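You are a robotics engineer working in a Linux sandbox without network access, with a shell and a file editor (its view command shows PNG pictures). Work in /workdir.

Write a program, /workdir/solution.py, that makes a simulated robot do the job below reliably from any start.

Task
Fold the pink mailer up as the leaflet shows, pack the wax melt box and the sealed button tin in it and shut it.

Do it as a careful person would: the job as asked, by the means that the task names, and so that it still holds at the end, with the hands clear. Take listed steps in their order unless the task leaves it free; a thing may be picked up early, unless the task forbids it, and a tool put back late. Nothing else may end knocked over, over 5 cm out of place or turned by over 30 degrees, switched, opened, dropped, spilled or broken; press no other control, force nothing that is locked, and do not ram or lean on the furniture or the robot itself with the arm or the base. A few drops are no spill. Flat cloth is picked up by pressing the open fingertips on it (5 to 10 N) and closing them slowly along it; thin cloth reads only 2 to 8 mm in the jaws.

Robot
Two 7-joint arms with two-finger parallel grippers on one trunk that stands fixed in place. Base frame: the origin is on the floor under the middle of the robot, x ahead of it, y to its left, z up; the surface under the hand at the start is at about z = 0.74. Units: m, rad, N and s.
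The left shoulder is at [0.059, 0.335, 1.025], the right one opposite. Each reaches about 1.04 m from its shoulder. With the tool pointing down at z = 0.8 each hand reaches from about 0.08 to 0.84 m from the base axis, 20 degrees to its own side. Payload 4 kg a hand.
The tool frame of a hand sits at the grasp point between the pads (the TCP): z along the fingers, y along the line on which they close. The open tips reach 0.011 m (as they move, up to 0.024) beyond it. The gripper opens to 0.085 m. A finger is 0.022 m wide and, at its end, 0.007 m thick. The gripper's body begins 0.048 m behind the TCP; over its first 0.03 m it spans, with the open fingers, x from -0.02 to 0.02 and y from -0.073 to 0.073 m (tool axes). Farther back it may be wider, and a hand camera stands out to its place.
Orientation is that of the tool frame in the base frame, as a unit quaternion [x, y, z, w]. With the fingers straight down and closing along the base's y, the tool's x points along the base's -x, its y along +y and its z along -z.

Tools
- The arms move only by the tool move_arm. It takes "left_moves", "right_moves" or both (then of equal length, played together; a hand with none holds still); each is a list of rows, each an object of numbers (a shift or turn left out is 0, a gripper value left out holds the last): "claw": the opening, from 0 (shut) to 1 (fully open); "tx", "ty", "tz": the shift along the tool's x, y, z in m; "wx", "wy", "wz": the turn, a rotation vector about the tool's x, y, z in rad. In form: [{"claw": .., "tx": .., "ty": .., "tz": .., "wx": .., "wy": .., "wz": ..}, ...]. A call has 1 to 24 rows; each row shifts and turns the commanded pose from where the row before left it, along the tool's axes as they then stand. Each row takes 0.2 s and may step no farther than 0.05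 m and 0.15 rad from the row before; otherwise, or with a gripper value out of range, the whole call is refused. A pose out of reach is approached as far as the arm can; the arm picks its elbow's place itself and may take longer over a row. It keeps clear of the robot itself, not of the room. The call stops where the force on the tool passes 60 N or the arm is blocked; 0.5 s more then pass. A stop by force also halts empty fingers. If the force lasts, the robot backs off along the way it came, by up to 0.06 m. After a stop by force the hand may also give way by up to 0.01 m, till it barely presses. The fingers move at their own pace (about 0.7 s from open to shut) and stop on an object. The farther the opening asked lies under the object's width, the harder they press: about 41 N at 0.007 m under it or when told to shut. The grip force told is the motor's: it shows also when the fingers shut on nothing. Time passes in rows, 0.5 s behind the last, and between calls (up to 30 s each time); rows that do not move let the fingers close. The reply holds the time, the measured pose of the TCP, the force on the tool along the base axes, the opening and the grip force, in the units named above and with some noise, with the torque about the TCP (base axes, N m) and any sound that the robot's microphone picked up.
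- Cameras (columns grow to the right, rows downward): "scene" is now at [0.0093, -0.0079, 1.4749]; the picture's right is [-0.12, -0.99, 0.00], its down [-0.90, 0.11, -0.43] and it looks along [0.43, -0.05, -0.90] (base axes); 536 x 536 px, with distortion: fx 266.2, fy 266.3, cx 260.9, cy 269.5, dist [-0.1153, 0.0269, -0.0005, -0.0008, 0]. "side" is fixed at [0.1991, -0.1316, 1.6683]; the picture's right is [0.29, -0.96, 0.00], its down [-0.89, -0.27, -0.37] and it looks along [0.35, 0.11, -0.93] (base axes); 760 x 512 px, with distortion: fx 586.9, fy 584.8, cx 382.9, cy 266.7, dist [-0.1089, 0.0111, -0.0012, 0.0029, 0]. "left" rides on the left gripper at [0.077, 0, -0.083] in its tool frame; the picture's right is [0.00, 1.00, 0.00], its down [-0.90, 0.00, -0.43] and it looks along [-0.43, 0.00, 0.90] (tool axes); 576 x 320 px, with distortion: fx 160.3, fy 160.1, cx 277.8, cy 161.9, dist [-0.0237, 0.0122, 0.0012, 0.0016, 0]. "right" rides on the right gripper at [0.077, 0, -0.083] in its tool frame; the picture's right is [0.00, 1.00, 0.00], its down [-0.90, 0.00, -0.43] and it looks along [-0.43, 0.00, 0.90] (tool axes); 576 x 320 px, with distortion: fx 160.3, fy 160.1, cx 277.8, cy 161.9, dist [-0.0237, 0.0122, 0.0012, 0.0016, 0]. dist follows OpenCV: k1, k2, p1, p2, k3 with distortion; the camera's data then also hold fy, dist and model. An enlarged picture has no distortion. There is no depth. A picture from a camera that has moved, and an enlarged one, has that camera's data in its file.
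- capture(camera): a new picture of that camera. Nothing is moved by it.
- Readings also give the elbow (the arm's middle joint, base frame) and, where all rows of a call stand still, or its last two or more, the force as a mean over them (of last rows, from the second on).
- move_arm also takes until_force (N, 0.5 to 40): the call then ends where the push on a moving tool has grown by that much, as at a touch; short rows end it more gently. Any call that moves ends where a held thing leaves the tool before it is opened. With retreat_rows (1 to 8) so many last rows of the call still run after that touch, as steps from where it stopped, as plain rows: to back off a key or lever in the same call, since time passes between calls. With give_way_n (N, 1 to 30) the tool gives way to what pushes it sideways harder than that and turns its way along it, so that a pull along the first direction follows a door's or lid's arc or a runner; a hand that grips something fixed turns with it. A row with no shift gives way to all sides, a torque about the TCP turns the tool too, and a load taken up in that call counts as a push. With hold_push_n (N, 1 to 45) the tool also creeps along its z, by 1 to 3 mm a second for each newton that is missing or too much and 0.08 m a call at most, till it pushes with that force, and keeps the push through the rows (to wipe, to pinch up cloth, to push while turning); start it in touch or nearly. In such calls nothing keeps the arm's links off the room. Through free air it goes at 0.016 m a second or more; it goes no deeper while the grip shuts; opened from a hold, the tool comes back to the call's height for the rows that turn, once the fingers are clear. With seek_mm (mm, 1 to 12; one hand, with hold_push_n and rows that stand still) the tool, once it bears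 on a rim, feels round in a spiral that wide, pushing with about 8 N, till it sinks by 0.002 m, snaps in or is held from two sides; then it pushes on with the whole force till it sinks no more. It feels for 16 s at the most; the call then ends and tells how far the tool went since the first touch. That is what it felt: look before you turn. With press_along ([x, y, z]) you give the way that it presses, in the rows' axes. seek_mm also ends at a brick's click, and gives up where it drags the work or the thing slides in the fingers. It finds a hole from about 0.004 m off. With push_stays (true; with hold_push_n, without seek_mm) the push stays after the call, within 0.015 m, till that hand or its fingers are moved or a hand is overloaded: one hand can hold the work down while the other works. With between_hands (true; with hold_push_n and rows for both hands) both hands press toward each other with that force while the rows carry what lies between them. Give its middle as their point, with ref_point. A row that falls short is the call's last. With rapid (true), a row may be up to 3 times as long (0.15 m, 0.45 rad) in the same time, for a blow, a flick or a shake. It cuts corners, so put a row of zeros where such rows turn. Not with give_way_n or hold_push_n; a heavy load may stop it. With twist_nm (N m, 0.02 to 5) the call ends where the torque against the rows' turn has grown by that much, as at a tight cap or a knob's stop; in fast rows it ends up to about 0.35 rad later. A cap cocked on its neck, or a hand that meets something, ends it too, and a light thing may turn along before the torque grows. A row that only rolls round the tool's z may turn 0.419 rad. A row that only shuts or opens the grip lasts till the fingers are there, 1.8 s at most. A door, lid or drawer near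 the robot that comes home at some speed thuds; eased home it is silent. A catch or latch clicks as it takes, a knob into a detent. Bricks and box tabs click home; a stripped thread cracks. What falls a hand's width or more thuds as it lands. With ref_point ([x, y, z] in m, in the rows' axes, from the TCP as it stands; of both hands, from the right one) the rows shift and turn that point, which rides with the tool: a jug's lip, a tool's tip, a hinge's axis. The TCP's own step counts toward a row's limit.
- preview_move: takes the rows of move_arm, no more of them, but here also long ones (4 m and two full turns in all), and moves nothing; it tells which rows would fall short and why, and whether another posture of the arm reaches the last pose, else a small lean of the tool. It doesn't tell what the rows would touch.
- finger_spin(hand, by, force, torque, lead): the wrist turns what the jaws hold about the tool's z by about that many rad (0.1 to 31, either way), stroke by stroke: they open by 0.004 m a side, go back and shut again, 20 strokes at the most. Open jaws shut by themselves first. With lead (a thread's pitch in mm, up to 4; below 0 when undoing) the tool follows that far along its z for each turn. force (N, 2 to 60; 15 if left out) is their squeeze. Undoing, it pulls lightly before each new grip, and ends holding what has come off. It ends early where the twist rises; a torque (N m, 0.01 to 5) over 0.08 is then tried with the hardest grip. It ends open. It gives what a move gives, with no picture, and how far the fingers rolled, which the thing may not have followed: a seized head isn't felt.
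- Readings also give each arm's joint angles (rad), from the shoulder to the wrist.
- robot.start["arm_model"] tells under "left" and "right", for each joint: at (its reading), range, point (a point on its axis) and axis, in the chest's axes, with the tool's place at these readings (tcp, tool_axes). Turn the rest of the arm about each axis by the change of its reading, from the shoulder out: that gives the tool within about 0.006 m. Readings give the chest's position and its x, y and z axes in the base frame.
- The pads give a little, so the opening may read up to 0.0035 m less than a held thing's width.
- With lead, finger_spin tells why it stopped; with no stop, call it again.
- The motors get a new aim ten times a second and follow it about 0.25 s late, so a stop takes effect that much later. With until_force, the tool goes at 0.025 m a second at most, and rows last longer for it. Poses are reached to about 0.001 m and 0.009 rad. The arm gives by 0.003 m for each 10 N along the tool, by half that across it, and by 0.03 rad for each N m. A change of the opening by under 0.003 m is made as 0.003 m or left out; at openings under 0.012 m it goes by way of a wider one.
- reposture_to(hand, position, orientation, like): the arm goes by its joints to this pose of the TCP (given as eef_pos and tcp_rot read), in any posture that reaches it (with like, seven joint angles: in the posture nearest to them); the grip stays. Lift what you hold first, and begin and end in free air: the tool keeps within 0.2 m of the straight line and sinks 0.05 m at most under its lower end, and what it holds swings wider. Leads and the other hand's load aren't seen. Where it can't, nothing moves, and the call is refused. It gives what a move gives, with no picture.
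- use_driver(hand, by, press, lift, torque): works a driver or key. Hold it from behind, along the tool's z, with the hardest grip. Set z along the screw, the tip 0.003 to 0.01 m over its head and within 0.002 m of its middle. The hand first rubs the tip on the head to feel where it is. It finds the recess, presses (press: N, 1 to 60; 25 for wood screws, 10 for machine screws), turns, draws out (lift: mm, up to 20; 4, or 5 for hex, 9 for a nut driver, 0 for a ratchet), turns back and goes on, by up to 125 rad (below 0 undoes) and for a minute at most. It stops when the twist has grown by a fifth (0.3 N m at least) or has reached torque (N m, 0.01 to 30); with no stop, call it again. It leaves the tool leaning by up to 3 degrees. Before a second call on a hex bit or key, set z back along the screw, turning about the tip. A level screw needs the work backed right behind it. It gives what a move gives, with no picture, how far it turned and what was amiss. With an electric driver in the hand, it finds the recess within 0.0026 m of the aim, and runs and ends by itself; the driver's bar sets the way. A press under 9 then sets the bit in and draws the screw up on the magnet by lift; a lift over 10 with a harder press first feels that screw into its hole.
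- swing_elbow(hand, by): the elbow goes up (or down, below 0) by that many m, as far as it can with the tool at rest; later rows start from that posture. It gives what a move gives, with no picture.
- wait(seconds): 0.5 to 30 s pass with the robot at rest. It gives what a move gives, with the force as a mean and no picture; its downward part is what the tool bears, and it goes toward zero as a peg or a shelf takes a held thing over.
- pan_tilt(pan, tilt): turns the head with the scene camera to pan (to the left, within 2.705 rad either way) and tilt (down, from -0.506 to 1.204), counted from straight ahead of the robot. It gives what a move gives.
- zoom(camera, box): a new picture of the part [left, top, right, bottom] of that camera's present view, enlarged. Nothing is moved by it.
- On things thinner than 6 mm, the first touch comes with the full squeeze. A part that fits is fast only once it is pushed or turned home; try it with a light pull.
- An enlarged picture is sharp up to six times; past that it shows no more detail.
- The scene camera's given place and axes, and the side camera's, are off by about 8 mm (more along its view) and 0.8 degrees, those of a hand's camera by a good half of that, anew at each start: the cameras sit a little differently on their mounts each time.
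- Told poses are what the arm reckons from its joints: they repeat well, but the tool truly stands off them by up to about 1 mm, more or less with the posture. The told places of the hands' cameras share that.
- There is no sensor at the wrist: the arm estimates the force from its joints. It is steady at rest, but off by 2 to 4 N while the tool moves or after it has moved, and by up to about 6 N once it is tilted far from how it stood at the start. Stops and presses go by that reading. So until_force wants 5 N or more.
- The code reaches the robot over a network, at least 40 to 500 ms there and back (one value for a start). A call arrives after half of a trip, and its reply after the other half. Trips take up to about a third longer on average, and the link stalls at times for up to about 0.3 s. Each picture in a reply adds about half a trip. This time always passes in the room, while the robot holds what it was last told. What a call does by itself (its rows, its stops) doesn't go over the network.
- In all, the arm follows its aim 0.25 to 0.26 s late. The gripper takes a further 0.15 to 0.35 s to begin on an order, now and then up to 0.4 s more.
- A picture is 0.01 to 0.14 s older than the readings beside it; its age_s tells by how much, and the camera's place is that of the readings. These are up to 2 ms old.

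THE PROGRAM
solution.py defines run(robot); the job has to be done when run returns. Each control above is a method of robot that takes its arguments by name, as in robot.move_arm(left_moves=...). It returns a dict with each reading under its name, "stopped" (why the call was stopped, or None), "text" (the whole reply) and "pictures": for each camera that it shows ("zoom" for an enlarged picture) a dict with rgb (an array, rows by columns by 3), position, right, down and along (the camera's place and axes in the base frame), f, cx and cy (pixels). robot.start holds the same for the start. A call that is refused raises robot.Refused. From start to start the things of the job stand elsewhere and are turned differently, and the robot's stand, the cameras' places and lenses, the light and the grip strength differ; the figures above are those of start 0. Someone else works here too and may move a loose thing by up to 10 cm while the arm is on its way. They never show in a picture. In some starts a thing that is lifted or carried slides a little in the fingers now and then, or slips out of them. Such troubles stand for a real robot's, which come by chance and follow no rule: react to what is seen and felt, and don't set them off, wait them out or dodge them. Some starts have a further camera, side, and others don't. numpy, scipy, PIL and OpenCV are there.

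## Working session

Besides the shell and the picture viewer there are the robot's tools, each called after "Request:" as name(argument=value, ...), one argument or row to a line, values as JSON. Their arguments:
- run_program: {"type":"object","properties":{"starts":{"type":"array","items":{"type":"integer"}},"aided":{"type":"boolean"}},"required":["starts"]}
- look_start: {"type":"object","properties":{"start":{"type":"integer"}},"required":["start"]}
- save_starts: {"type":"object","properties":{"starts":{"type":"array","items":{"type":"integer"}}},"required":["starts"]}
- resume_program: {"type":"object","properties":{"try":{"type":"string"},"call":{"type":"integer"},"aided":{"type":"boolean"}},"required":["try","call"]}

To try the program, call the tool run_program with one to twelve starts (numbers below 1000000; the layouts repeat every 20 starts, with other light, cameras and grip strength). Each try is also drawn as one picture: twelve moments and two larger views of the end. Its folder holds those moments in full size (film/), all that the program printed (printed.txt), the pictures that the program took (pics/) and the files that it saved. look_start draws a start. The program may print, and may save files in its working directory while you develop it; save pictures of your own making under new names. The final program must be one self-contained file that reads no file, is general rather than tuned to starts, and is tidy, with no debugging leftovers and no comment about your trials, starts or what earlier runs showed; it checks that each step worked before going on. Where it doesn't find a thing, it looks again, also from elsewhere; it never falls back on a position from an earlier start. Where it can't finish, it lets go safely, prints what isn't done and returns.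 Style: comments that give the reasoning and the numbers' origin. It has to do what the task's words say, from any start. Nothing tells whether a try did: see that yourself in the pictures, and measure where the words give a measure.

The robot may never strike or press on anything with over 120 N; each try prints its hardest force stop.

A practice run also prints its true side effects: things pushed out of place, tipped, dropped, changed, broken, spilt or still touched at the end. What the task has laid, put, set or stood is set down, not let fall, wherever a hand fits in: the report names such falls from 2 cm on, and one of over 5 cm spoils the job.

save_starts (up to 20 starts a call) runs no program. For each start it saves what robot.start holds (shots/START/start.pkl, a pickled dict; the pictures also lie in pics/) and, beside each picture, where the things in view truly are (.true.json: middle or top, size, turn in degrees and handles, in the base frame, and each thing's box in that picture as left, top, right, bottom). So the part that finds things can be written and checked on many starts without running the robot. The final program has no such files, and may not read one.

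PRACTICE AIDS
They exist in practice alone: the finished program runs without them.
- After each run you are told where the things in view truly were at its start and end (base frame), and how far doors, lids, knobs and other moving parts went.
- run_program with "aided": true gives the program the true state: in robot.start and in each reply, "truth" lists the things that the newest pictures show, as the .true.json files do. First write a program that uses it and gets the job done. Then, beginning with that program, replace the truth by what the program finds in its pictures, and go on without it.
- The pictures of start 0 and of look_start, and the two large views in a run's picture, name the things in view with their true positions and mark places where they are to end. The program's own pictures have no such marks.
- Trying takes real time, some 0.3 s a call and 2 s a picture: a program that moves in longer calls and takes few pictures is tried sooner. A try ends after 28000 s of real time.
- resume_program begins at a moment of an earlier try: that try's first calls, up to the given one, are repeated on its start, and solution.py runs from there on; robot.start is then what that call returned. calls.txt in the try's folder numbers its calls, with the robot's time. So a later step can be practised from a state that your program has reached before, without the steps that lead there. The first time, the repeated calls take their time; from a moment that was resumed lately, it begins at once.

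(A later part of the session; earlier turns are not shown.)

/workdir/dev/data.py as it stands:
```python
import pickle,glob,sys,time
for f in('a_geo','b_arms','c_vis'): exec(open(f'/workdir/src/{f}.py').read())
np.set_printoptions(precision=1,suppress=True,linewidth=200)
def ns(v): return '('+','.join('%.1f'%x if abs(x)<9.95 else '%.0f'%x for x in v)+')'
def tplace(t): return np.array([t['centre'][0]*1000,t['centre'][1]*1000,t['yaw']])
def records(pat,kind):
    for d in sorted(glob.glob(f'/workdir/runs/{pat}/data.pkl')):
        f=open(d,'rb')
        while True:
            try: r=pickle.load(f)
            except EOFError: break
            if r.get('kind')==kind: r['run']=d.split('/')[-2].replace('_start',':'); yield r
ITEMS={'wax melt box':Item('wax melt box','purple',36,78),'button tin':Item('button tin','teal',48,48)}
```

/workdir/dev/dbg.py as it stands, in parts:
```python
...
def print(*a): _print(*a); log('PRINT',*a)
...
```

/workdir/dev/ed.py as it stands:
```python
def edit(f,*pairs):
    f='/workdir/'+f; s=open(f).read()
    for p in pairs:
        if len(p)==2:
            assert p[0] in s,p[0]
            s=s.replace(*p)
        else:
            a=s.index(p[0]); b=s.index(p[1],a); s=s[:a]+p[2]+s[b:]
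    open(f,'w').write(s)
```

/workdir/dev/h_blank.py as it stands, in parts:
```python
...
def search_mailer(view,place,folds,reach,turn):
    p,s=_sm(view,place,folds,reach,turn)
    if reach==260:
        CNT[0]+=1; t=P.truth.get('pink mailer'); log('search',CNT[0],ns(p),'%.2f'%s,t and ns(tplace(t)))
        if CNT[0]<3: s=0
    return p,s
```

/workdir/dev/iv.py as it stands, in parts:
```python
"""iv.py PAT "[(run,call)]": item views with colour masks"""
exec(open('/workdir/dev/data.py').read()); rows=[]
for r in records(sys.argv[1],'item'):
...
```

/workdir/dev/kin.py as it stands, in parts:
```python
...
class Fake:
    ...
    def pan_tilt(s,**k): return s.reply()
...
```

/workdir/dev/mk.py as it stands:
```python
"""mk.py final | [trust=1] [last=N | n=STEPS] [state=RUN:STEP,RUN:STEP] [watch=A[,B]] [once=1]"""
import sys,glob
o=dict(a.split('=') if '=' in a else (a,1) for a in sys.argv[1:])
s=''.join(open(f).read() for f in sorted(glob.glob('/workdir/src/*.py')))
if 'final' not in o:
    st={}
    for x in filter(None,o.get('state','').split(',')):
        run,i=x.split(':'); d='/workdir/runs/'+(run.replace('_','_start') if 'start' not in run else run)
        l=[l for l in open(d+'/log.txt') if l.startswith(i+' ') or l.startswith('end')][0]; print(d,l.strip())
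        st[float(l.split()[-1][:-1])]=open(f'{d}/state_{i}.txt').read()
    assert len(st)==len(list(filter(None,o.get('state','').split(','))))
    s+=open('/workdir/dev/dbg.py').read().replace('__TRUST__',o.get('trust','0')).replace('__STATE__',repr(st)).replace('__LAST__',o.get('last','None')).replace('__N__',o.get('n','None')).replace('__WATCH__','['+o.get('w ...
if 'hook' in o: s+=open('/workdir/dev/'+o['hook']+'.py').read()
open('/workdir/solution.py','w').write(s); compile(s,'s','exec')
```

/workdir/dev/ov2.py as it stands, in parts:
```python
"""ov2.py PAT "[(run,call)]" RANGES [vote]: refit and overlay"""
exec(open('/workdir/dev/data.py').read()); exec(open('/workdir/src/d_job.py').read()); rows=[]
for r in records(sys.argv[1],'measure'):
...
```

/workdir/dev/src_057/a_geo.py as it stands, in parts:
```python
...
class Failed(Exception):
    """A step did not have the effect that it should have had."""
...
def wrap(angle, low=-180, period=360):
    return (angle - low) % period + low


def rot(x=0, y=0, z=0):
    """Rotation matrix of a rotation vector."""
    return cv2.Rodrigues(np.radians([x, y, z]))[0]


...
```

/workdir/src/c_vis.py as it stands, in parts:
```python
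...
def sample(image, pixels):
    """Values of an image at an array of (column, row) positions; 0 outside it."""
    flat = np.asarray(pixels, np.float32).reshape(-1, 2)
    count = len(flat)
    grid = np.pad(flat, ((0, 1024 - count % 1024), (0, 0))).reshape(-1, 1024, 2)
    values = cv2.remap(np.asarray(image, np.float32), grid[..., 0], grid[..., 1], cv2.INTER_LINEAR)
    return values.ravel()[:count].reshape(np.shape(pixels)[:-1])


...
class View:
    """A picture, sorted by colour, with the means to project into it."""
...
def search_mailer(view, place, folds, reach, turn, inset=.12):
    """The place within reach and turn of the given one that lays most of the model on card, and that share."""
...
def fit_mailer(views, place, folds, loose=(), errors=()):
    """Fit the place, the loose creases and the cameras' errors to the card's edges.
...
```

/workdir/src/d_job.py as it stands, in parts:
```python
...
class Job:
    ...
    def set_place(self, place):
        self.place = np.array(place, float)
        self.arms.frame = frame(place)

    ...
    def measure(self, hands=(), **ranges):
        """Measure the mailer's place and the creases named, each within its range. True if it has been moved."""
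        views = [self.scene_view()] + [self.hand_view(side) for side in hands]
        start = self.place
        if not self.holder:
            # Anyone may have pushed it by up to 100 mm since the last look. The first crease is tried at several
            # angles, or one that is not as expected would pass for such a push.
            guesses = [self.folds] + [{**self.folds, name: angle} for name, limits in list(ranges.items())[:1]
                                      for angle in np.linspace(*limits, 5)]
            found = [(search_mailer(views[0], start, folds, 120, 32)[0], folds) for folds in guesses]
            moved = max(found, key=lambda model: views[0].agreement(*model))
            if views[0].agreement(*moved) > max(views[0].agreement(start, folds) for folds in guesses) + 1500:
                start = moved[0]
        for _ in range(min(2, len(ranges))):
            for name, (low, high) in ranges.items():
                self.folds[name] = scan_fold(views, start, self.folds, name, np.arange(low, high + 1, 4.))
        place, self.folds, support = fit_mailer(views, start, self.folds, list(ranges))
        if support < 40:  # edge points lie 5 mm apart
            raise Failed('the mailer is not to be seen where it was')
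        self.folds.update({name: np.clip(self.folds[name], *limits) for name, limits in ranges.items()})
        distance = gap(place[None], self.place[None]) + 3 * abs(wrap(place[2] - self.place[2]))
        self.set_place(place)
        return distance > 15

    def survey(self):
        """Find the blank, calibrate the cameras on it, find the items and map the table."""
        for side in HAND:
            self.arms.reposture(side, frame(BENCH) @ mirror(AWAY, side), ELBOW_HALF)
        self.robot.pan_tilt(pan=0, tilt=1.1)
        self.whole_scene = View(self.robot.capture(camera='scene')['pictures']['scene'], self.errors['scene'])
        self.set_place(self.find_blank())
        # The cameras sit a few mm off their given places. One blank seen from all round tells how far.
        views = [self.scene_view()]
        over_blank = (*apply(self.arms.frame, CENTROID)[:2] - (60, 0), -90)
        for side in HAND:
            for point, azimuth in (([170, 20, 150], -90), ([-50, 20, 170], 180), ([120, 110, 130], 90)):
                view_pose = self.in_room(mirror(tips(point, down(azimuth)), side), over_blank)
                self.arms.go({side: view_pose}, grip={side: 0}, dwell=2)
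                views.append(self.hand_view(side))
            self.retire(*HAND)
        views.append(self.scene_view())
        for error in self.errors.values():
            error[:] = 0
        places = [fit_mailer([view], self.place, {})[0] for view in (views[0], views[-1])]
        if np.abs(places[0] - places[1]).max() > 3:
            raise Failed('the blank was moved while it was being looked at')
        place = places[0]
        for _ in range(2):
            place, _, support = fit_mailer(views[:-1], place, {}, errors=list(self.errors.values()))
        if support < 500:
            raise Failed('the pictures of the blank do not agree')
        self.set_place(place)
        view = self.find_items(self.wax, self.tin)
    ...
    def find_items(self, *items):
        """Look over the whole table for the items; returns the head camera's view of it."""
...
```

```bash
cd /workdir; ls runs/057_start5/pics | grep png | head -16 | tr '\n' ' '; cat > /tmp/cal.py <<'E'
import os; os.environ['OMP_NUM_THREADS']=os.environ['OPENBLAS_NUM_THREADS']='1'
import sys,json
mode=sys.argv[1]; sys.argv=['x']
exec(open('/workdir/dev/data.py').read()); cv2.setNumThreads(1)
from multiprocessing import Pool
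BENCH=np.array([455.,0,-90])
def load(f,dp=None):
    j=json.load(open(f[:-4]+'.json')); j['rgb']=cv2.imread(f)[:,:,::-1]
    if dp is not None:
        A=np.array([j['right'],j['down'],j['along']]); j['position']=np.array(j['position'])+dp[:3]@A/1000
        j['right'],j['down'],j['along']=rot(*dp[3:])@A
    return j
def f(a):
    d,seed=a; rng=np.random.default_rng(seed+hash(d[-2:])%1000*10); dp=rng.normal(size=6)*(6,6,13,.6,.6,.6)*(seed>0)
    fs=[x for x in sorted(glob.glob(d+'/pics/*.png')) if not x.split('/')[-1].startswith('000')]
    E={k:np.zeros(6) for k in('scene','left','right')}
    W=View(load(fs[0],dp),E['scene']); q,s=search_mailer(W,BENCH,{},260,180,.5); q=search_mailer(W,q,{},20,8)[0]
    kind=lambda f:f.split('_')[-1][:-4]
    V=[View(load(f,dp if kind(f)=='zoom' else None),E[kind(f).replace('zoom','scene')]) for f in fs[1:9]]
    n=int(d.split('start')[1]); T=tplace([t for f in glob.glob(f'/workdir/shots/{n%20}/pics/*.true.json') for t in json.load(open(f))['things'] if t['name']=='pink mailer'][0])
    pl=[fit_mailer([v],q,{})[0] for v in(V[0],V[-1])]; place=pl[0]; e0=place-T; e0[2]=wrap(e0[2])
    if mode=='hand': place=np.median([search_mailer(v,place,{},40,0)[0] for v in V[1:-1]],0)
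    for _ in range(2): place,_,sup=fit_mailer(V[:-1],place,{},errors=list(E.values()))
    e=place-T; e[2]=wrap(e[2]); es=fit_mailer([V[-1]],place,{})[0]-T; es[2]=wrap(es[2])
    return n,seed,np.hypot(*e0[:2]),np.hypot(*e[:2]),np.hypot(*es[:2]),sup,np.abs(pl[0]-pl[1]).max(),s
ds={int(d.split('start')[1]):d for d in sorted(glob.glob('/workdir/runs/04[7-9]_*')+glob.glob('/workdir/runs/057_*'))}
with Pool(os.cpu_count()) as p: R=np.array(p.map(f,[(d,s) for d in ds.values() for s in range(4)]))
print(len(R),'e0 max',R[:,2].max(),'final',np.percentile(R[:,3],[50,90,100]),'scene',np.percentile(R[:,4],[50,90,100]),'sup',R[:,5].min(),'mv',R[:,6].max())
print(R[(R[:,3]>2.5)|(R[:,4]>2.5)|(R[:,5]<600)|(R[:,6]>2)])
E
nproc; time python3 /tmp/cal.py plain
```

```text
000_left.png 000_right.png 000_scene.png 000_side.png 005_scene.png 006_zoom.png 008_right.png 011_right.png 013_right.png 019_left.png 022_left.png 024_left.png 029_zoom.png 030_zoom.png 031_zoom.png 032_zoom.png 2
120 e0 max 46.44359696577294 final [0.9 1.4 1.8] scene [0.9 1.4 1.7] sup 1431.0 mv 6.597030850002005
[[  11.     2.    10.5    0.8    0.8 1784.     6.6    1. ]]
real	3m42.619s
user	7m13.128s
sys	0m4.066s
```

```bash
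cd /workdir; python3 - <<'E'
exec(open('/workdir/dev/ed.py').read())
edit('src/d_job.py',
("""        for error in self.errors.values():
            error[:] = 0
""","""        self.set_place(place)
        view = self.find_items(self.wax, self.tin)
        self.room""","""        place = fit_mailer(views[:1], self.place, {})[0]
        for _ in range(2):
            place, _, support = fit_mailer(views[:-1], place, {}, errors=list(self.errors.values()))
        # The last picture tells whether it has lain still. Its outline gives some 250 edge points to a picture.
        last_place, _, last_support = fit_mailer(views[-1:], place, {})
        if support < 500 or last_support < 120 or np.abs(last_place - place).max() > 3:
            raise Failed('the pictures of the blank do not agree')
"""),
("""        self.robot.pan_tilt(pan=0, tilt=1.1)
""","""        for error in self.errors.values():
            error[:] = 0
        self.robot.pan_tilt(pan=0, tilt=1.1)
"""))
E
sed -n '/def survey/,/def find_blank/p' src/d_job.py
sed -i 's/es=fit_mailer(\[V\[-1\]\],place,{})\[0\]-T;/lp,_,ls=fit_mailer([V[-1]],place,{}); es=lp-T; mv=[fit_mailer([V[-1]],place+m,{}) for m in ((8,0,0),(0,30,0),(50,50,0),(70,0,0))]; miss=sum(m[2]>=120 and np.abs(m[0]-place-k).max()<3 for m,k in zip(mv,((8,0,0),(0,30,0),(50,50,0),(70,0,0))));/; s/np.abs(pl\[0\]-pl\[1\]).max(),s/np.abs(lp-place).max(),ls,miss/; s/for s in range(4)/for s in (0,2)/' /tmp/cal.py; echo "print('last support',np.sort(R[:,7])[:6],np.median(R[:,7]),'moves missed',R[:,8].sum())" >> /tmp/cal.py; python3 /tmp/cal.py plain
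```

```text
    def survey(self):
        """Find the blank, calibrate the cameras on it, find the items and map the table."""
        for side in HAND:
            self.arms.reposture(side, frame(BENCH) @ mirror(AWAY, side), ELBOW_HALF)
        for error in self.errors.values():
            error[:] = 0
        self.robot.pan_tilt(pan=0, tilt=1.1)
        self.whole_scene = View(self.robot.capture(camera='scene')['pictures']['scene'], self.errors['scene'])
        self.set_place(self.find_blank())
        # The cameras sit a few mm off their given places. One blank seen from all round tells how far.
        views = [self.scene_view()]
        over_blank = (*apply(self.arms.frame, CENTROID)[:2] - (60, 0), -90)
        for side in HAND:
            for point, azimuth in (([170, 20, 150], -90), ([-50, 20, 170], 180), ([120, 110, 130], 90)):
                view_pose = self.in_room(mirror(tips(point, down(azimuth)), side), over_blank)
                self.arms.go({side: view_pose}, grip={side: 0}, dwell=2)
                views.append(self.hand_view(side))
            self.retire(*HAND)
        views.append(self.scene_view())
        place = fit_mailer(views[:1], self.place, {})[0]
        for _ in range(2):
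            place, _, support = fit_mailer(views[:-1], place, {}, errors=list(self.errors.values()))
        # The last picture tells whether it has lain still. Its outline gives some 250 edge points to a picture.
        last_place, _, last_support = fit_mailer(views[-1:], place, {})
        if support < 500 or last_support < 120 or np.abs(last_place - place).max() > 3:
            raise Failed('the pictures of the blank do not agree')
        self.set_place(place)
        view = self.find_items(self.wax, self.tin)
        self.room = Room(view, np.vstack([apply(self.arms.frame, panel_points({}))[:, :2],
                                          *(item.footprint(item.place) for item in (self.wax, self.tin))]))
        # Folded, the mailer and the hands behind it take the room of this strip.
        self.bench = self.room.nearest_free(BENCH, at_height([(x, 205) for x in range(-120, 121, 20)]
                                                             + [(x, 0) for x in (-235, 235)], 0))

    def find_blank(self):
60 e0 max 34.853516345392826 final [0.9 1.4 1.8] scene [0.9 1.4 1.7] sup 1432.0 mv 0.11981608191001669
[]
last support [281. 281. 282. 283. 283. 285.] 324.0 moves missed 0.0
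```

```bash
cd /workdir; sed -i 's/Its outline gives some 250 edge points to a picture\./In full view, it gives some 300 edge points./' src/d_job.py; python3 dev/mk.py final; cp -r src dev/src_059; cp solution.py dev/final_059.py; awk 'length>120' solution.py; python3 -m pyflakes solution.py 2>&1 | head; grep -nE "open\(|truth|pickle|import |side'" solution.py; wc -l solution.py
```

```text
python3.13: No module named pyflakes
11:from contextlib import suppress
13:import cv2
14:import numpy as np
15:from scipy.optimize import least_squares
16:from scipy.spatial.transform import Rotation
1461 solution.py
```

Request:
run_program(
  starts=[140,241,342,443,544,645,746,847,948,1049,1150,1251],
)

```text
start 140: the program ran to its end; ended at 777 s after 335 calls; force stops 0; side effects: none; picture: runs/059_start140/film.png
truly, at the start (base frame, m): pink mailer middle [0.445, -0.039, 0.741], turned -104.0 degrees; wax melt box middle [0.638, 0.145, 0.748], turned -112.0 degrees; pink mailer inside top [0.449, -0.04, 0.743], turned -104.0 degrees; sealed button tin middle [0.598, -0.323, 0.748], turned -141.0 degrees; pink mailer right back ear middle [0.5, -0.169, 0.741], turned to 0.0 degrees (shut 90.0, open 0.0); pink mailer right inner wall middle [0.399, -0.231, 0.741], turned to 0.0 degrees (shut 90.0, open 0.0); pink mailer right wall top middle [0.407, -0.196, 0.741], turned to 0.0 degrees (shut 90.0, open 0.0); pink mailer right outer wall middle [0.416, -0.162, 0.741], turned to -0.0 degrees (shut 90.0, open 0.0); pink mailer right lid wing middle [0.584, -0.182, 0.741], turned to 0.0 degrees (shut 90.0, open 0.0); pink mailer right front ear middle [0.338, -0.129, 0.741], turned to -0.0 degrees (shut 90.0, open 0.0); pink mailer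 back wall middle [0.528, -0.059, 0.741], turned to -0.0 degrees (shut 90.0, open 0.0); pink mailer lid middle [0.609, -0.079, 0.741], turned to -0.0 degrees (shut 90.0, open 0.0); pink mailer left outer wall middle [0.475, 0.083, 0.741], turned to -0.0 degrees (shut 90.0, open 0.0); pink mailer left wall top middle [0.484, 0.118, 0.741], turned to 0.0 degrees (shut 90.0, open 0.0); pink mailer left front ear middle [0.391, 0.09, 0.741], turned to -0.0 degrees (shut 90.0, open 0.0); pink mailer left inner wall middle [0.492, 0.152, 0.741], turned to 0.0 degrees (shut 90.0, open 0.0)
truly, at the end (base frame, m): pink mailer middle [0.452, 0.001, 0.741], turned -90.0 degrees; wax melt box middle [0.452, 0.041, 0.751], turned -179.0 degrees; pink mailer inside top [0.456, 0.001, 0.743], turned -90.0 degrees; sealed button tin middle [0.452, -0.019, 0.751], turned -113.0 degrees; pink viola blotter middle [0.346, 0.362, 0.754], turned -90.0 degrees; corrugated card layer middle [0.429, 0.362, 0.754], turned -90.0 degrees; ribbed drying rack middle [0.471, 0.362, 0.746], turned -90.0 degrees; blue daisy blotter middle [0.512, 0.362, 0.754], turned -90.0 degrees; corrugated card layer middle [0.595, 0.362, 0.754], turned -90.0 degrees; flower press base middle [0.492, 0.57, 0.772], turned -90.0 degrees; brass wing nut middle [0.598, 0.498, 0.757], turned -90.0 degrees; pink mailer left wall top middle [0.451, 0.091, 0.806], turned to 92.9 degrees (shut 90.0, open 0.0); pink mailer right wall top middle [0.452, -0.089, 0.806], turned to 92.9 degrees (shut 90.0, open 0.0); pink mailer left front ear middle [0.422, 0.091, 0.773], turned to 89.5 degrees (shut 90.0, open 0.0); pink mailer left outer wall middle [0.451, 0.094, 0.774], turned to 89.6 degrees (shut 90.0, open 0.0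); pink mailer right front ear middle [0.422, -0.089, 0.773], turned to 89.5 degrees (shut 90.0, open 0.0)
truly, parts that move: pink mailer right back ear turns from 90 (shut) to 0 (open) degrees: 0 at the start, -72.2 to 166 on the way, 89.5 at the end; pink mailer right inner wall turns from 90 (shut) to 0 (open) degrees: 0 at the start, 0 to 109.7 on the way, 86.5 at the end; pink mailer right wall top turns from 90 (shut) to 0 (open) degrees: 0 at the start, 0 to 99.4 on the way, 92.9 at the end; pink mailer right outer wall turns from 90 (shut) to 0 (open) degrees: -0 at the start, -0 to 90.4 on the way, 89.6 at the end; pink mailer right lid wing turns from 90 (shut) to 0 (open) degrees: 0 at the start, -6.3 to 172 on the way, 91.9 at the end; pink mailer right front ear turns from 90 (shut) to 0 (open) degrees: -0 at the start, -4.2 to 171.3 on the way, 89.5 at the end; pink mailer back wall turns from 90 (shut) to 0 (open) degrees: -0 at the start, -0.4 to 160.5 on the way, 91.2 at the end; pink mailer lid turns from 90 (shut) to 0 (open) degrees: -0 at the start, -59.3 to 91.4 on the way, 91.4 at the end
The mailer is folded, packed and shut.

start 241: the program ran to its end; ended at 678 s after 330 calls; force stops 0; side effects: none; picture: runs/059_start241/film.png
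truly, at the start (base frame, m): pink mailer middle [0.338, -0.014, 0.741], turned -67.0 degrees; wax melt box middle [0.642, 0.285, 0.748], turned -62.0 degrees; pink mailer inside top [0.342, -0.013, 0.743], turned -67.0 degrees; sealed button tin middle [0.59, -0.238, 0.748], turned -53.0 degrees; pink mailer left lid wing middle [0.453, 0.148, 0.741], turned to 0.0 degrees (shut 90.0, open 0.0); pink mailer left back ear middle [0.372, 0.122, 0.741], turned to 0.0 degrees (shut 90.0, open 0.0); pink mailer right inner wall middle [0.414, -0.196, 0.741], turned to 0.0 degrees (shut 90.0, open 0.0); pink mailer tuck flap middle [0.567, 0.081, 0.741], turned to -0.0 degrees (shut 90.0, open 0.0); blue daisy blotter middle [0.462, 0.462, 0.754], turned -90.0 degrees; pink mailer lid middle [0.494, 0.05, 0.741], turned to -0.0 degrees (shut 90.0, open 0.0); pink mailer right wall top middle [0.4, -0.164, 0.741], turned to 0.0 degrees (shut 90.0, open 0.0); corrugated card layer middle [0.545, 0.462, 0.754], turned -90.0 degrees; ribbed drying rack middle [0.421, 0.462, 0.746], turned -90.0 degrees; corrugated card layer middle [0.379, 0.462, 0.754], turned -90.0 degrees; pink mailer right outer wall middle [0.386, -0.131, 0.741], turned to -0.0 degrees (shut 90.0, open 0.0); pink mailer right back ear middle [0.459, -0.087, 0.741], turned to 0.0 degrees (shut 90.0, open 0.0)
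truly, at the end (base frame, m): pink mailer middle [0.453, 0.001, 0.741], turned -90.0 degrees; wax melt box middle [0.452, 0.042, 0.751], turned -180.0 degrees; pink mailer inside top [0.457, 0.001, 0.743], turned -90.0 degrees; sealed button tin middle [0.454, -0.02, 0.751], turned -34.0 degrees; corrugated card layer middle [0.379, 0.462, 0.754], turned -90.0 degrees; ribbed drying rack middle [0.421, 0.462, 0.746], turned -90.0 degrees; blue daisy blotter middle [0.462, 0.462, 0.754], turned -90.0 degrees; pink viola blotter middle [0.296, 0.462, 0.754], turned -90.0 degrees; corrugated card layer middle [0.545, 0.462, 0.754], turned -90.0 degrees; brass v letter middle [0.54, -0.477, 0.754], turned -90.0 degrees; brass k letter middle [0.54, -0.527, 0.754], turned -90.0 degrees; brass diamond ornament middle [0.606, -0.477, 0.754], turned -90.0 degrees; pink mailer left wall top middle [0.454, 0.091, 0.806], turned to 92.9 degrees (shut 90.0, open 0.0); pink mailer right wall top middle [0.453, -0.089, 0.806], turned to 92.1 degrees (shut 90.0, open 0.0); brass e letter middle [0.606, -0.527, 0.754], turned -90.0 degrees; brass wing nut middle [0.548, 0.598, 0.757], turned -90.0 degrees
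truly, parts that move: pink mailer left lid wing turns from 90 (shut) to 0 (open) degrees: 0 at the start, 0 to 172 on the way, 90.1 at the end; pink mailer left back ear turns from 90 (shut) to 0 (open) degrees: 0 at the start, -32 to 168.4 on the way, 89.5 at the end; pink mailer right inner wall turns from 90 (shut) to 0 (open) degrees: 0 at the start, 0 to 100.2 on the way, 87.3 at the end; pink mailer tuck flap turns from 90 (shut) to 0 (open) degrees: -0 at the start, -0.7 to 121.7 on the way, 88.2 at the end; pink mailer lid turns from 90 (shut) to 0 (open) degrees: -0 at the start, -55.3 to 91.4 on the way, 91.4 at the end; pink mailer right wall top turns from 90 (shut) to 0 (open) degrees: 0 at the start, 0 to 99.3 on the way, 92.1 at the end; pink mailer right outer wall turns from 90 (shut) to 0 (open) degrees: -0 at the start, -0 to 90.4 on the way, 89.6 at the end; pink mailer right back ear turns from 90 (shut) to 0 (open) degrees: 0 at the start, -62.1 to 167 on the way, 89.5 at the end
The mailer is folded, packed and shut.

start 342: the program ran to its end; ended at 690 s after 329 calls; force stops 0; side effects: none; picture: runs/059_start342/film.png
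truly, at the start (base frame, m): pink mailer middle [0.449, 0.051, 0.741], turned -105.0 degrees; wax melt box middle [0.614, 0.274, 0.748], turned 165.0 degrees; pink mailer inside top [0.453, 0.05, 0.743], turned -105.0 degrees; sealed button tin middle [0.666, -0.204, 0.748], turned -160.0 degrees; pink mailer right back ear middle [0.5, -0.08, 0.741], turned to 0.0 degrees (shut 90.0, open 0.0); pink mailer right lid wing middle [0.583, -0.096, 0.741], turned to 0.0 degrees (shut 90.0, open 0.0); pink mailer right wall top middle [0.406, -0.105, 0.741], turned to 0.0 degrees (shut 90.0, open 0.0); pink mailer right inner wall middle [0.397, -0.139, 0.741], turned to 0.0 degrees (shut 90.0, open 0.0); pink mailer right outer wall middle [0.416, -0.07, 0.741], turned to -0.0 degrees (shut 90.0, open 0.0); pink mailer back wall middle [0.531, 0.028, 0.741], turned to -0.0 degrees (shut 90.0, open 0.0); pink mailer lid middle [0.612, 0.006, 0.741], turned to -0.0 degrees (shut 90.0, open 0.0); pink mailer tuck flap middle [0.688, -0.015, 0.741], turned to -0.0 degrees (shut 90.0, open 0.0); pink mailer left inner wall middle [0.502, 0.241, 0.741], turned to 0.0 degrees (shut 90.0, open 0.0); pink mailer right front ear middle [0.339, -0.036, 0.741], turned to -0.0 degrees (shut 90.0, open 0.0); pink mailer left wall top middle [0.492, 0.207, 0.741], turned to 0.0 degrees (shut 90.0, open 0.0); pink mailer left outer wall middle [0.483, 0.172, 0.741], turned to -0.0 degrees (shut 90.0, open 0.0)
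truly, at the end (base frame, m): pink mailer middle [0.452, 0.002, 0.741], turned -89.0 degrees; wax melt box middle [0.449, 0.044, 0.751], turned 1.0 degrees; pink mailer inside top [0.456, 0.002, 0.743], turned -89.0 degrees; sealed button tin middle [0.453, -0.016, 0.751], turned -141.0 degrees; pink viola blotter middle [0.396, 0.512, 0.754], turned -90.0 degrees; corrugated card layer middle [0.479, 0.512, 0.754], turned -90.0 degrees; ribbed drying rack middle [0.521, 0.512, 0.746], turned -90.0 degrees; blue daisy blotter middle [0.562, 0.512, 0.754], turned -90.0 degrees; pink mailer left wall top middle [0.451, 0.092, 0.806], turned to 92.9 degrees (shut 90.0, open 0.0); pink mailer right wall top middle [0.453, -0.088, 0.806], turned to 92.9 degrees (shut 90.0, open 0.0); brass v letter middle [0.64, -0.427, 0.754], turned -90.0 degrees; brass k letter middle [0.64, -0.477, 0.754], turned -90.0 degrees; pink mailer left front ear middle [0.422, 0.092, 0.773], turned to 89.5 degrees (shut 90.0, open 0.0); pink mailer left outer wall middle [0.451, 0.096, 0.774], turned to 89.6 degrees (shut 90.0, open 0.0); pink mailer right front ear middle [0.423, -0.088, 0.773], turned to 89.5 degrees (shut 90.0, open 0.0); pink mailer right outer wall middle [0.453, -0.091, 0.774], turned to 89.6 degrees (shut 90.0, open 0.0)
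truly, parts that move: pink mailer right back ear turns from 90 (shut) to 0 (open) degrees: 0 at the start, -72.7 to 171.2 on the way, 89.5 at the end; pink mailer right lid wing turns from 90 (shut) to 0 (open) degrees: 0 at the start, -5.7 to 172 on the way, 90.8 at the end; pink mailer right wall top turns from 90 (shut) to 0 (open) degrees: 0 at the start, 0 to 99.3 on the way, 92.9 at the end; pink mailer right inner wall turns from 90 (shut) to 0 (open) degrees: 0 at the start, 0 to 106 on the way, 86.4 at the end; pink mailer right outer wall turns from 90 (shut) to 0 (open) degrees: -0 at the start, -0 to 90.4 on the way, 89.6 at the end; pink mailer back wall turns from 90 (shut) to 0 (open) degrees: -0 at the start, -0.4 to 160.7 on the way, 91.2 at the end; pink mailer lid turns from 90 (shut) to 0 (open) degrees: -0 at the start, -59.4 to 91.4 on the way, 91.4 at the end; pink mailer tuck flap turns from 90 (shut) to 0 (open) degrees: -0 at the start, -0.2 to 120.9 on the way, 88.2 at the end
The mailer is folded, packed and shut.

start 443: the program ran to its end; ended at 711 s after 342 calls; force stops 0; side effects: none; picture: runs/059_start443/film.png
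truly, at the start (base frame, m): pink mailer middle [0.534, -0.122, 0.741], turned -59.0 degrees; wax melt box middle [0.531, 0.214, 0.748], turned -172.0 degrees; pink mailer inside top [0.537, -0.12, 0.743], turned -59.0 degrees; sealed button tin middle [0.631, -0.386, 0.748], turned 19.0 degrees; pink mailer left back ear middle [0.547, 0.018, 0.741], turned to 0.0 degrees (shut 90.0, open 0.0); pink mailer left inner wall middle [0.432, 0.047, 0.741], turned to 0.0 degrees (shut 90.0, open 0.0); pink mailer left lid wing middle [0.623, 0.055, 0.741], turned to 0.0 degrees (shut 90.0, open 0.0); pink mailer left wall top middle [0.45, 0.017, 0.741], turned to 0.0 degrees (shut 90.0, open 0.0); pink mailer left outer wall middle [0.469, -0.014, 0.741], turned to -0.0 degrees (shut 90.0, open 0.0); corrugated card layer middle [0.479, 0.362, 0.754], turned -90.0 degrees; pink mailer right front ear middle [0.52, -0.262, 0.741], turned to -0.0 degrees (shut 90.0, open 0.0); blue daisy blotter middle [0.562, 0.362, 0.754], turned -90.0 degrees; ribbed drying rack middle [0.521, 0.362, 0.746], turned -90.0 degrees; corrugated card layer middle [0.645, 0.362, 0.754], turned -90.0 degrees; pink viola blotter middle [0.396, 0.362, 0.754], turned -90.0 degrees; pink mailer front wall middle [0.461, -0.166, 0.741], turned to 0.0 degrees (shut 90.0, open 0.0)
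truly, at the end (base frame, m): pink mailer middle [0.455, 0.0, 0.741], turned -90.0 degrees; wax melt box middle [0.458, 0.042, 0.751], turned 0.0 degrees; pink mailer inside top [0.459, 0.0, 0.743], turned -90.0 degrees; sealed button tin middle [0.456, -0.018, 0.751], turned 54.0 degrees; pink viola blotter middle [0.396, 0.362, 0.754], turned -90.0 degrees; corrugated card layer middle [0.479, 0.362, 0.754], turned -90.0 degrees; ribbed drying rack middle [0.521, 0.362, 0.746], turned -90.0 degrees; blue daisy blotter middle [0.562, 0.362, 0.754], turned -90.0 degrees; pink mailer left wall top middle [0.456, 0.091, 0.806], turned to 90.8 degrees (shut 90.0, open 0.0); pink mailer right wall top middle [0.455, -0.09, 0.806], turned to 92.8 degrees (shut 90.0, open 0.0); flower press base middle [0.542, 0.57, 0.772], turned -90.0 degrees; corrugated card layer middle [0.645, 0.362, 0.754], turned -90.0 degrees; pink mailer left front ear middle [0.426, 0.091, 0.773], turned to 89.5 degrees (shut 90.0, open 0.0); pink mailer right front ear middle [0.425, -0.089, 0.773], turned to 89.5 degrees (shut 90.0, open 0.0); pink mailer left outer wall middle [0.456, 0.094, 0.774], turned to 89.6 degrees (shut 90.0, open 0.0); pink mailer right outer wall middle [0.455, -0.093, 0.774], turned to 89.6 degrees (shut 90.0, open 0.0)
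truly, parts that move: pink mailer left back ear turns from 90 (shut) to 0 (open) degrees: 0 at the start, -29.9 to 167.4 on the way, 89.5 at the end; pink mailer left inner wall turns from 90 (shut) to 0 (open) degrees: 0 at the start, 0 to 109.2 on the way, 88.5 at the end; pink mailer left lid wing turns from 90 (shut) to 0 (open) degrees: 0 at the start, 0 to 171.6 on the way, 89.4 at the end; pink mailer left wall top turns from 90 (shut) to 0 (open) degrees: 0 at the start, 0 to 97.8 on the way, 90.8 at the end; pink mailer left outer wall turns from 90 (shut) to 0 (open) degrees: -0 at the start, -0 to 90.4 on the way, 89.6 at the end; pink mailer right front ear turns from 90 (shut) to 0 (open) degrees: -0 at the start, -3.9 to 166 on the way, 89.5 at the end; pink mailer front wall turns from 90 (shut) to 0 (open) degrees: 0 at the start, 0 to 136.6 on the way, 89.2 at the end; pink mailer lid turns from 90 (shut) to 0 (open) degrees: -0 at the start, -55 to 91.4 on the way, 91.4 at the end
The mailer is folded, packed and shut.

start 544: the program ran to its end; ended at 734 s after 353 calls; force stops 0; side effects: none; picture: runs/059_start544/film.png
truly, at the start (base frame, m): pink mailer middle [0.476, 0.083, 0.741], turned -75.0 degrees; wax melt box middle [0.698, 0.323, 0.748], turned 172.0 degrees; pink mailer inside top [0.48, 0.084, 0.743], turned -75.0 degrees; sealed button tin middle [0.749, -0.236, 0.748], turned -143.0 degrees; blue daisy blotter middle [0.562, 0.462, 0.754], turned -90.0 degrees; corrugated card layer middle [0.479, 0.462, 0.754], turned -90.0 degrees; ribbed drying rack middle [0.521, 0.462, 0.746], turned -90.0 degrees; pink mailer left inner wall middle [0.423, 0.273, 0.741], turned to 0.0 degrees (shut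 90.0, open 0.0); pink mailer left back ear middle [0.526, 0.214, 0.741], turned to 0.0 degrees (shut 90.0, open 0.0); pink mailer left wall top middle [0.433, 0.239, 0.741], turned to 0.0 degrees (shut 90.0, open 0.0); pink mailer left lid wing middle [0.61, 0.229, 0.741], turned to 0.0 degrees (shut 90.0, open 0.0); corrugated card layer middle [0.645, 0.462, 0.754], turned -90.0 degrees; pink mailer left outer wall middle [0.442, 0.204, 0.741], turned to -0.0 degrees (shut 90.0, open 0.0); pink viola blotter middle [0.396, 0.462, 0.754], turned -90.0 degrees; brass k letter middle [0.64, -0.527, 0.754], turned -90.0 degrees; pink mailer left front ear middle [0.365, 0.169, 0.741], turned to -0.0 degrees (shut 90.0, open 0.0)
truly, at the end (base frame, m): pink mailer middle [0.454, 0.002, 0.741], turned -90.0 degrees; wax melt box middle [0.455, 0.044, 0.751], turned 1.0 degrees; pink mailer inside top [0.458, 0.002, 0.743], turned -90.0 degrees; sealed button tin middle [0.454, -0.017, 0.751], turned -124.0 degrees; pink viola blotter middle [0.396, 0.462, 0.754], turned -90.0 degrees; corrugated card layer middle [0.479, 0.462, 0.754], turned -90.0 degrees; ribbed drying rack middle [0.521, 0.462, 0.746], turned -90.0 degrees; blue daisy blotter middle [0.562, 0.462, 0.754], turned -90.0 degrees; pink mailer left wall top middle [0.453, 0.093, 0.806], turned to 92.9 degrees (shut 90.0, open 0.0); pink mailer right wall top middle [0.455, -0.088, 0.806], turned to 92.8 degrees (shut 90.0, open 0.0); brass v letter middle [0.64, -0.477, 0.754], turned -90.0 degrees; pink mailer left front ear middle [0.424, 0.092, 0.773], turned to 89.5 degrees (shut 90.0, open 0.0); pink mailer left outer wall middle [0.453, 0.096, 0.774], turned to 89.6 degrees (shut 90.0, open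 0.0); corrugated card layer middle [0.645, 0.462, 0.754], turned -90.0 degrees; pink mailer right front ear middle [0.425, -0.088, 0.773], turned to 89.5 degrees (shut 90.0, open 0.0); pink mailer right outer wall middle [0.455, -0.091, 0.774], turned to 89.6 degrees (shut 90.0, open 0.0)
truly, parts that move: pink mailer left inner wall turns from 90 (shut) to 0 (open) degrees: 0 at the start, 0 to 102.5 on the way, 86.5 at the end; pink mailer left back ear turns from 90 (shut) to 0 (open) degrees: 0 at the start, -39.3 to 171.3 on the way, 89.5 at the end; pink mailer left wall top turns from 90 (shut) to 0 (open) degrees: 0 at the start, 0 to 99.2 on the way, 92.9 at the end; pink mailer left lid wing turns from 90 (shut) to 0 (open) degrees: 0 at the start, 0 to 172 on the way, 90.9 at the end; pink mailer left outer wall turns from 90 (shut) to 0 (open) degrees: -0 at the start, -0.4 to 90.4 on the way, 89.6 at the end; pink mailer left front ear turns from 90 (shut) to 0 (open) degrees: -0 at the start, -3.9 to 166.4 on the way, 89.5 at the end; pink mailer back wall turns from 90 (shut) to 0 (open) degrees: -0 at the start, -0.4 to 160.2 on the way, 91.2 at the end; pink mailer right wall top turns from 90 (shut) to 0 (open) degrees: 0 at the start, 0 to 99.4 on the way, 92.8 at the end
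pack the button tin: the button tin has been moved
The mailer is folded, packed and shut.

start 645: the program ran to its end; ended at 820 s after 345 calls; force stops 0; side effects: none; picture: runs/059_start645/film.png
truly, at the start (base frame, m): pink mailer middle [0.453, -0.127, 0.741], turned -40.0 degrees; wax melt box middle [0.513, 0.176, 0.748], turned -124.0 degrees; pink mailer inside top [0.455, -0.124, 0.743], turned -40.0 degrees; sealed button tin middle [0.731, -0.321, 0.748], turned -84.0 degrees; pink mailer right front ear middle [0.485, -0.264, 0.741], turned to -0.0 degrees (shut 90.0, open 0.0); pink mailer left lid wing middle [0.48, 0.069, 0.741], turned to 0.0 degrees (shut 90.0, open 0.0); pink mailer lid middle [0.561, 0.001, 0.741], turned to -0.0 degrees (shut 90.0, open 0.0); pink mailer tuck flap middle [0.613, 0.062, 0.741], turned to -0.0 degrees (shut 90.0, open 0.0); pink mailer right wall top middle [0.577, -0.232, 0.741], turned to 0.0 degrees (shut 90.0, open 0.0); pink mailer right outer wall middle [0.549, -0.209, 0.741], turned to -0.0 degrees (shut 90.0, open 0.0); pink mailer right inner wall middle [0.603, -0.255, 0.741], turned to 0.0 degrees (shut 90.0, open 0.0); pink mailer front wall middle [0.398, -0.192, 0.741], turned to 0.0 degrees (shut 90.0, open 0.0); pink mailer back wall middle [0.508, -0.062, 0.741], turned to -0.0 degrees (shut 90.0, open 0.0); pink mailer left back ear middle [0.42, 0.009, 0.741], turned to 0.0 degrees (shut 90.0, open 0.0); brass v letter middle [0.54, -0.577, 0.754], turned -90.0 degrees; mailer leaflet middle [0.797, -0.029, 0.873], turned -91.0 degrees
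truly, at the end (base frame, m): pink mailer middle [0.454, 0.002, 0.741], turned -90.0 degrees; wax melt box middle [0.453, 0.042, 0.751], turned -179.0 degrees; pink mailer inside top [0.458, 0.002, 0.743], turned -90.0 degrees; sealed button tin middle [0.456, -0.018, 0.751], turned -55.0 degrees; corrugated card layer middle [0.379, 0.362, 0.754], turned -90.0 degrees; ribbed drying rack middle [0.421, 0.362, 0.746], turned -90.0 degrees; blue daisy blotter middle [0.462, 0.362, 0.754], turned -90.0 degrees; pink viola blotter middle [0.296, 0.362, 0.754], turned -90.0 degrees; corrugated card layer middle [0.545, 0.362, 0.754], turned -90.0 degrees; brass wing nut middle [0.548, 0.498, 0.757], turned -90.0 degrees; flower press base middle [0.442, 0.57, 0.772], turned -90.0 degrees; steel washer middle [0.548, 0.545, 0.756], turned -90.0 degrees; pink mailer left wall top middle [0.454, 0.092, 0.806], turned to 92.8 degrees (shut 90.0, open 0.0); brass v letter middle [0.54, -0.577, 0.754], turned -90.0 degrees; pink mailer right wall top middle [0.454, -0.088, 0.806], turned to 92.8 degrees (shut 90.0, open 0.0); hardware block middle [0.548, 0.57, 0.747], turned -90.0 degrees
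truly, parts that move: pink mailer right front ear turns from 90 (shut) to 0 (open) degrees: -0 at the start, -7.2 to 164.1 on the way, 89.5 at the end; pink mailer left lid wing turns from 90 (shut) to 0 (open) degrees: 0 at the start, 0 to 172 on the way, 94.3 at the end; pink mailer lid turns from 90 (shut) to 0 (open) degrees: -0 at the start, -58.4 to 91.5 on the way, 91.4 at the end; pink mailer tuck flap turns from 90 (shut) to 0 (open) degrees: -0 at the start, -0.2 to 121 on the way, 88.2 at the end; pink mailer right wall top turns from 90 (shut) to 0 (open) degrees: 0 at the start, 0 to 99.3 on the way, 92.8 at the end; pink mailer right outer wall turns from 90 (shut) to 0 (open) degrees: -0 at the start, -0 to 90.4 on the way, 89.6 at the end; pink mailer right inner wall turns from 90 (shut) to 0 (open) degrees: 0 at the start, 0 to 111.1 on the way, 86.5 at the end; pink mailer front wall turns from 90 (shut) to 0 (open) degrees: 0 at the start, 0 to 138.4 on the way, 89.3 at the end
The mailer is folded, packed and shut.

start 746: the program ran to its end; ended at 843 s after 358 calls; force stops 0; side effects: none; picture: runs/059_start746/film.png
truly, at the start (base frame, m): pink mailer middle [0.438, 0.03, 0.741], turned -75.0 degrees; wax melt box middle [0.508, 0.25, 0.748], turned -140.0 degrees; pink mailer inside top [0.442, 0.031, 0.743], turned -75.0 degrees; sealed button tin middle [0.485, -0.26, 0.748], turned 30.0 degrees; pink mailer right inner wall middle [0.489, -0.16, 0.741], turned to 0.0 degrees (shut 90.0, open 0.0); pink mailer right wall top middle [0.48, -0.126, 0.741], turned to 0.0 degrees (shut 90.0, open 0.0); pink mailer left back ear middle [0.489, 0.161, 0.741], turned to 0.0 degrees (shut 90.0, open 0.0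); pink mailer left lid wing middle [0.572, 0.176, 0.741], turned to 0.0 degrees (shut 90.0, open 0.0); pink mailer left inner wall middle [0.386, 0.22, 0.741], turned to 0.0 degrees (shut 90.0, open 0.0); pink mailer left wall top middle [0.395, 0.186, 0.741], turned to 0.0 degrees (shut 90.0, open 0.0); pink mailer right outer wall middle [0.471, -0.091, 0.741], turned to -0.0 degrees (shut 90.0, open 0.0); pink mailer left outer wall middle [0.405, 0.152, 0.741], turned to -0.0 degrees (shut 90.0, open 0.0); pink mailer right front ear middle [0.387, -0.101, 0.741], turned to -0.0 degrees (shut 90.0, open 0.0); blue daisy blotter middle [0.512, 0.412, 0.754], turned -90.0 degrees; pink mailer right back ear middle [0.548, -0.057, 0.741], turned to 0.0 degrees (shut 90.0, open 0.0); corrugated card layer middle [0.429, 0.412, 0.754], turned -90.0 degrees
truly, at the end (base frame, m): pink mailer middle [0.454, -0.001, 0.741], turned -91.0 degrees; wax melt box middle [0.452, 0.041, 0.751], turned 179.0 degrees; pink mailer inside top [0.458, -0.001, 0.743], turned -91.0 degrees; sealed button tin middle [0.453, -0.019, 0.751], turned 40.0 degrees; pink viola blotter middle [0.346, 0.412, 0.754], turned -90.0 degrees; corrugated card layer middle [0.429, 0.412, 0.754], turned -90.0 degrees; ribbed drying rack middle [0.471, 0.412, 0.746], turned -90.0 degrees; blue daisy blotter middle [0.512, 0.412, 0.754], turned -90.0 degrees; corrugated card layer middle [0.595, 0.412, 0.754], turned -90.0 degrees; pink mailer right wall top middle [0.453, -0.091, 0.806], turned to 93.0 degrees (shut 90.0, open 0.0); brass v letter middle [0.59, -0.527, 0.754], turned -90.0 degrees; pink mailer left wall top middle [0.455, 0.089, 0.806], turned to 91.7 degrees (shut 90.0, open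 0.0); flower press base middle [0.492, 0.62, 0.772], turned -90.0 degrees; brass wing nut middle [0.598, 0.548, 0.757], turned -90.0 degrees; pink mailer right front ear middle [0.423, -0.091, 0.773], turned to 89.5 degrees (shut 90.0, open 0.0); pink mailer right outer wall middle [0.453, -0.095, 0.774], turned to 89.6 degrees (shut 90.0, open 0.0)
truly, parts that move: pink mailer right inner wall turns from 90 (shut) to 0 (open) degrees: 0 at the start, 0 to 100.8 on the way, 86.4 at the end; pink mailer right wall top turns from 90 (shut) to 0 (open) degrees: 0 at the start, 0 to 99.3 on the way, 93 at the end; pink mailer left back ear turns from 90 (shut) to 0 (open) degrees: 0 at the start, -42.4 to 165.5 on the way, 89.5 at the end; pink mailer left lid wing turns from 90 (shut) to 0 (open) degrees: 0 at the start, 0 to 172 on the way, 90 at the end; pink mailer left inner wall turns from 90 (shut) to 0 (open) degrees: 0 at the start, 0 to 108.2 on the way, 87.6 at the end; pink mailer left wall top turns from 90 (shut) to 0 (open) degrees: 0 at the start, 0 to 99.5 on the way, 91.7 at the end; pink mailer right outer wall turns from 90 (shut) to 0 (open) degrees: -0 at the start, -0 to 90.4 on the way, 89.6 at the end; pink mailer left outer wall turns from 90 (shut) to 0 (open) degrees: -0 at the start, -0.5 to 90.4 on the way, 89.6 at the end
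The mailer is folded, packed and shut.

start 847: the program ran to its end; ended at 441 s after 214 calls; force stops 0; side effects: none; picture: runs/059_start847/film.png
truly, at the start (base frame, m): pink mailer middle [0.403, 0.038, 0.741], turned -83.0 degrees; wax melt box middle [0.443, 0.327, 0.748], turned 121.0 degrees; pink mailer inside top [0.407, 0.039, 0.743], turned -83.0 degrees; sealed button tin middle [0.58, -0.164, 0.748], turned 48.0 degrees; pink mailer right inner wall middle [0.426, -0.157, 0.741], turned to 0.0 degrees (shut 90.0, open 0.0); pink mailer right wall top middle [0.422, -0.122, 0.741], turned to 0.0 degrees (shut 90.0, open 0.0); pink mailer right back ear middle [0.499, -0.064, 0.741], turned to 0.0 degrees (shut 90.0, open 0.0); pink mailer left inner wall middle [0.38, 0.234, 0.741], turned to 0.0 degrees (shut 90.0, open 0.0); pink mailer left back ear middle [0.472, 0.161, 0.741], turned to 0.0 degrees (shut 90.0, open 0.0); pink mailer left wall top middle [0.384, 0.199, 0.741], turned to 0.0 degrees (shut 90.0, open 0.0); pink mailer right outer wall middle [0.417, -0.087, 0.741], turned to -0.0 degrees (shut 90.0, open 0.0); pink mailer left lid wing middle [0.557, 0.163, 0.741], turned to 0.0 degrees (shut 90.0, open 0.0); pink mailer left outer wall middle [0.388, 0.164, 0.741], turned to -0.0 degrees (shut 90.0, open 0.0); pink mailer right lid wing middle [0.582, -0.047, 0.741], turned to 0.0 degrees (shut 90.0, open 0.0); brass v letter middle [0.54, -0.377, 0.754], turned -90.0 degrees; brass diamond ornament middle [0.606, -0.377, 0.754], turned -90.0 degrees
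truly, at the end (base frame, m): pink mailer middle [0.463, 0.008, 0.742], turned -94.0 degrees; wax melt box middle [0.599, 0.26, 0.748], turned 30.0 degrees; pink mailer inside top [0.467, 0.008, 0.743], turned -94.0 degrees; sealed button tin middle [0.669, -0.17, 0.748], turned 30.0 degrees; brass v letter middle [0.54, -0.377, 0.754], turned -90.0 degrees; brass k letter middle [0.54, -0.427, 0.754], turned -90.0 degrees; corrugated card layer middle [0.379, 0.562, 0.754], turned -90.0 degrees; ribbed drying rack middle [0.42, 0.562, 0.746], turned -90.0 degrees; blue daisy blotter middle [0.462, 0.562, 0.754], turned -90.0 degrees; pink viola blotter middle [0.296, 0.562, 0.754], turned -90.0 degrees; pink mailer left inner wall middle [0.477, 0.205, 0.743], turned to 0.9 degrees (shut 90.0, open 0.0); brass diamond ornament middle [0.606, -0.377, 0.754], turned -90.0 degrees; pink mailer right inner wall middle [0.449, -0.188, 0.742], turned to 0.0 degrees (shut 90.0, open 0.0); brass e letter middle [0.606, -0.427, 0.754], turned -90.0 degrees; pink mailer left front ear middle [0.41, 0.126, 0.771], turned to -0.7 degrees (shut 90.0, open 0.0); corrugated card layer middle [0.545, 0.562, 0.754], turned -90.0 degrees
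truly, parts that move: pink mailer right inner wall turns from 90 (shut) to 0 (open) degrees: 0 at the start, 0 to 0 on the way, 0 at the end; pink mailer right wall top turns from 90 (shut) to 0 (open) degrees: 0 at the start, 0 to 0 on the way, -0 at the end; pink mailer right back ear turns from 90 (shut) to 0 (open) degrees: 0 at the start, -68.7 to 171.7 on the way, 97.7 at the end; pink mailer left inner wall turns from 90 (shut) to 0 (open) degrees: 0 at the start, 0 to 1.3 on the way, 0.9 at the end; pink mailer left back ear turns from 90 (shut) to 0 (open) degrees: 0 at the start, -37.3 to 1.4 on the way, -33.8 at the end; pink mailer left wall top turns from 90 (shut) to 0 (open) degrees: 0 at the start, 0 to 6.1 on the way, 0.8 at the end; pink mailer right outer wall turns from 90 (shut) to 0 (open) degrees: -0 at the start, -0 to 0.1 on the way, 0 at the end; pink mailer left lid wing turns from 90 (shut) to 0 (open) degrees: 0 at the start, 0 to 1.4 on the way, 1.2 at the end
fold the right ears: an ear has not stayed in
fold the right ears: an ear has not stayed in
fold the right ears: an ear has not stayed in
fold the right ears: an ear has not stayed in
Not done: fold the right ears, fold the left ears, lock the left wall, lock the right wall, pack the wax melt box, pack the button tin, crease the flap, fold the wings, shut the lid

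start 948: the program ran to its end; ended at 771 s after 342 calls; force stops 0; side effects: none; picture: runs/059_start948/film.png
truly, at the start (base frame, m): pink mailer middle [0.386, 0.097, 0.741], turned -95.0 degrees; wax melt box middle [0.577, 0.315, 0.748], turned 28.0 degrees; pink mailer inside top [0.39, 0.096, 0.743], turned -95.0 degrees; sealed button tin middle [0.571, -0.136, 0.748], turned -112.0 degrees; pink mailer right inner wall middle [0.371, -0.1, 0.741], turned to 0.0 degrees (shut 90.0, open 0.0); pink mailer right wall top middle [0.373, -0.065, 0.741], turned to 0.0 degrees (shut 90.0, open 0.0); pink mailer right back ear middle [0.461, -0.023, 0.741], turned to 0.0 degrees (shut 90.0, open 0.0); pink mailer left inner wall middle [0.402, 0.293, 0.741], turned to 0.0 degrees (shut 90.0, open 0.0); pink mailer right outer wall middle [0.376, -0.029, 0.741], turned to -0.0 degrees (shut 90.0, open 0.0); pink mailer left wall top middle [0.4, 0.258, 0.741], turned to 0.0 degrees (shut 90.0, open 0.0); pink mailer right lid wing middle [0.546, -0.022, 0.741], turned to 0.0 degrees (shut 90.0, open 0.0); pink mailer left back ear middle [0.479, 0.203, 0.741], turned to 0.0 degrees (shut 90.0, open 0.0); pink mailer left outer wall middle [0.397, 0.222, 0.741], turned to -0.0 degrees (shut 90.0, open 0.0); blue daisy blotter middle [0.462, 0.512, 0.754], turned -90.0 degrees; pink mailer left lid wing middle [0.563, 0.189, 0.741], turned to 0.0 degrees (shut 90.0, open 0.0); corrugated card layer middle [0.545, 0.512, 0.754], turned -90.0 degrees
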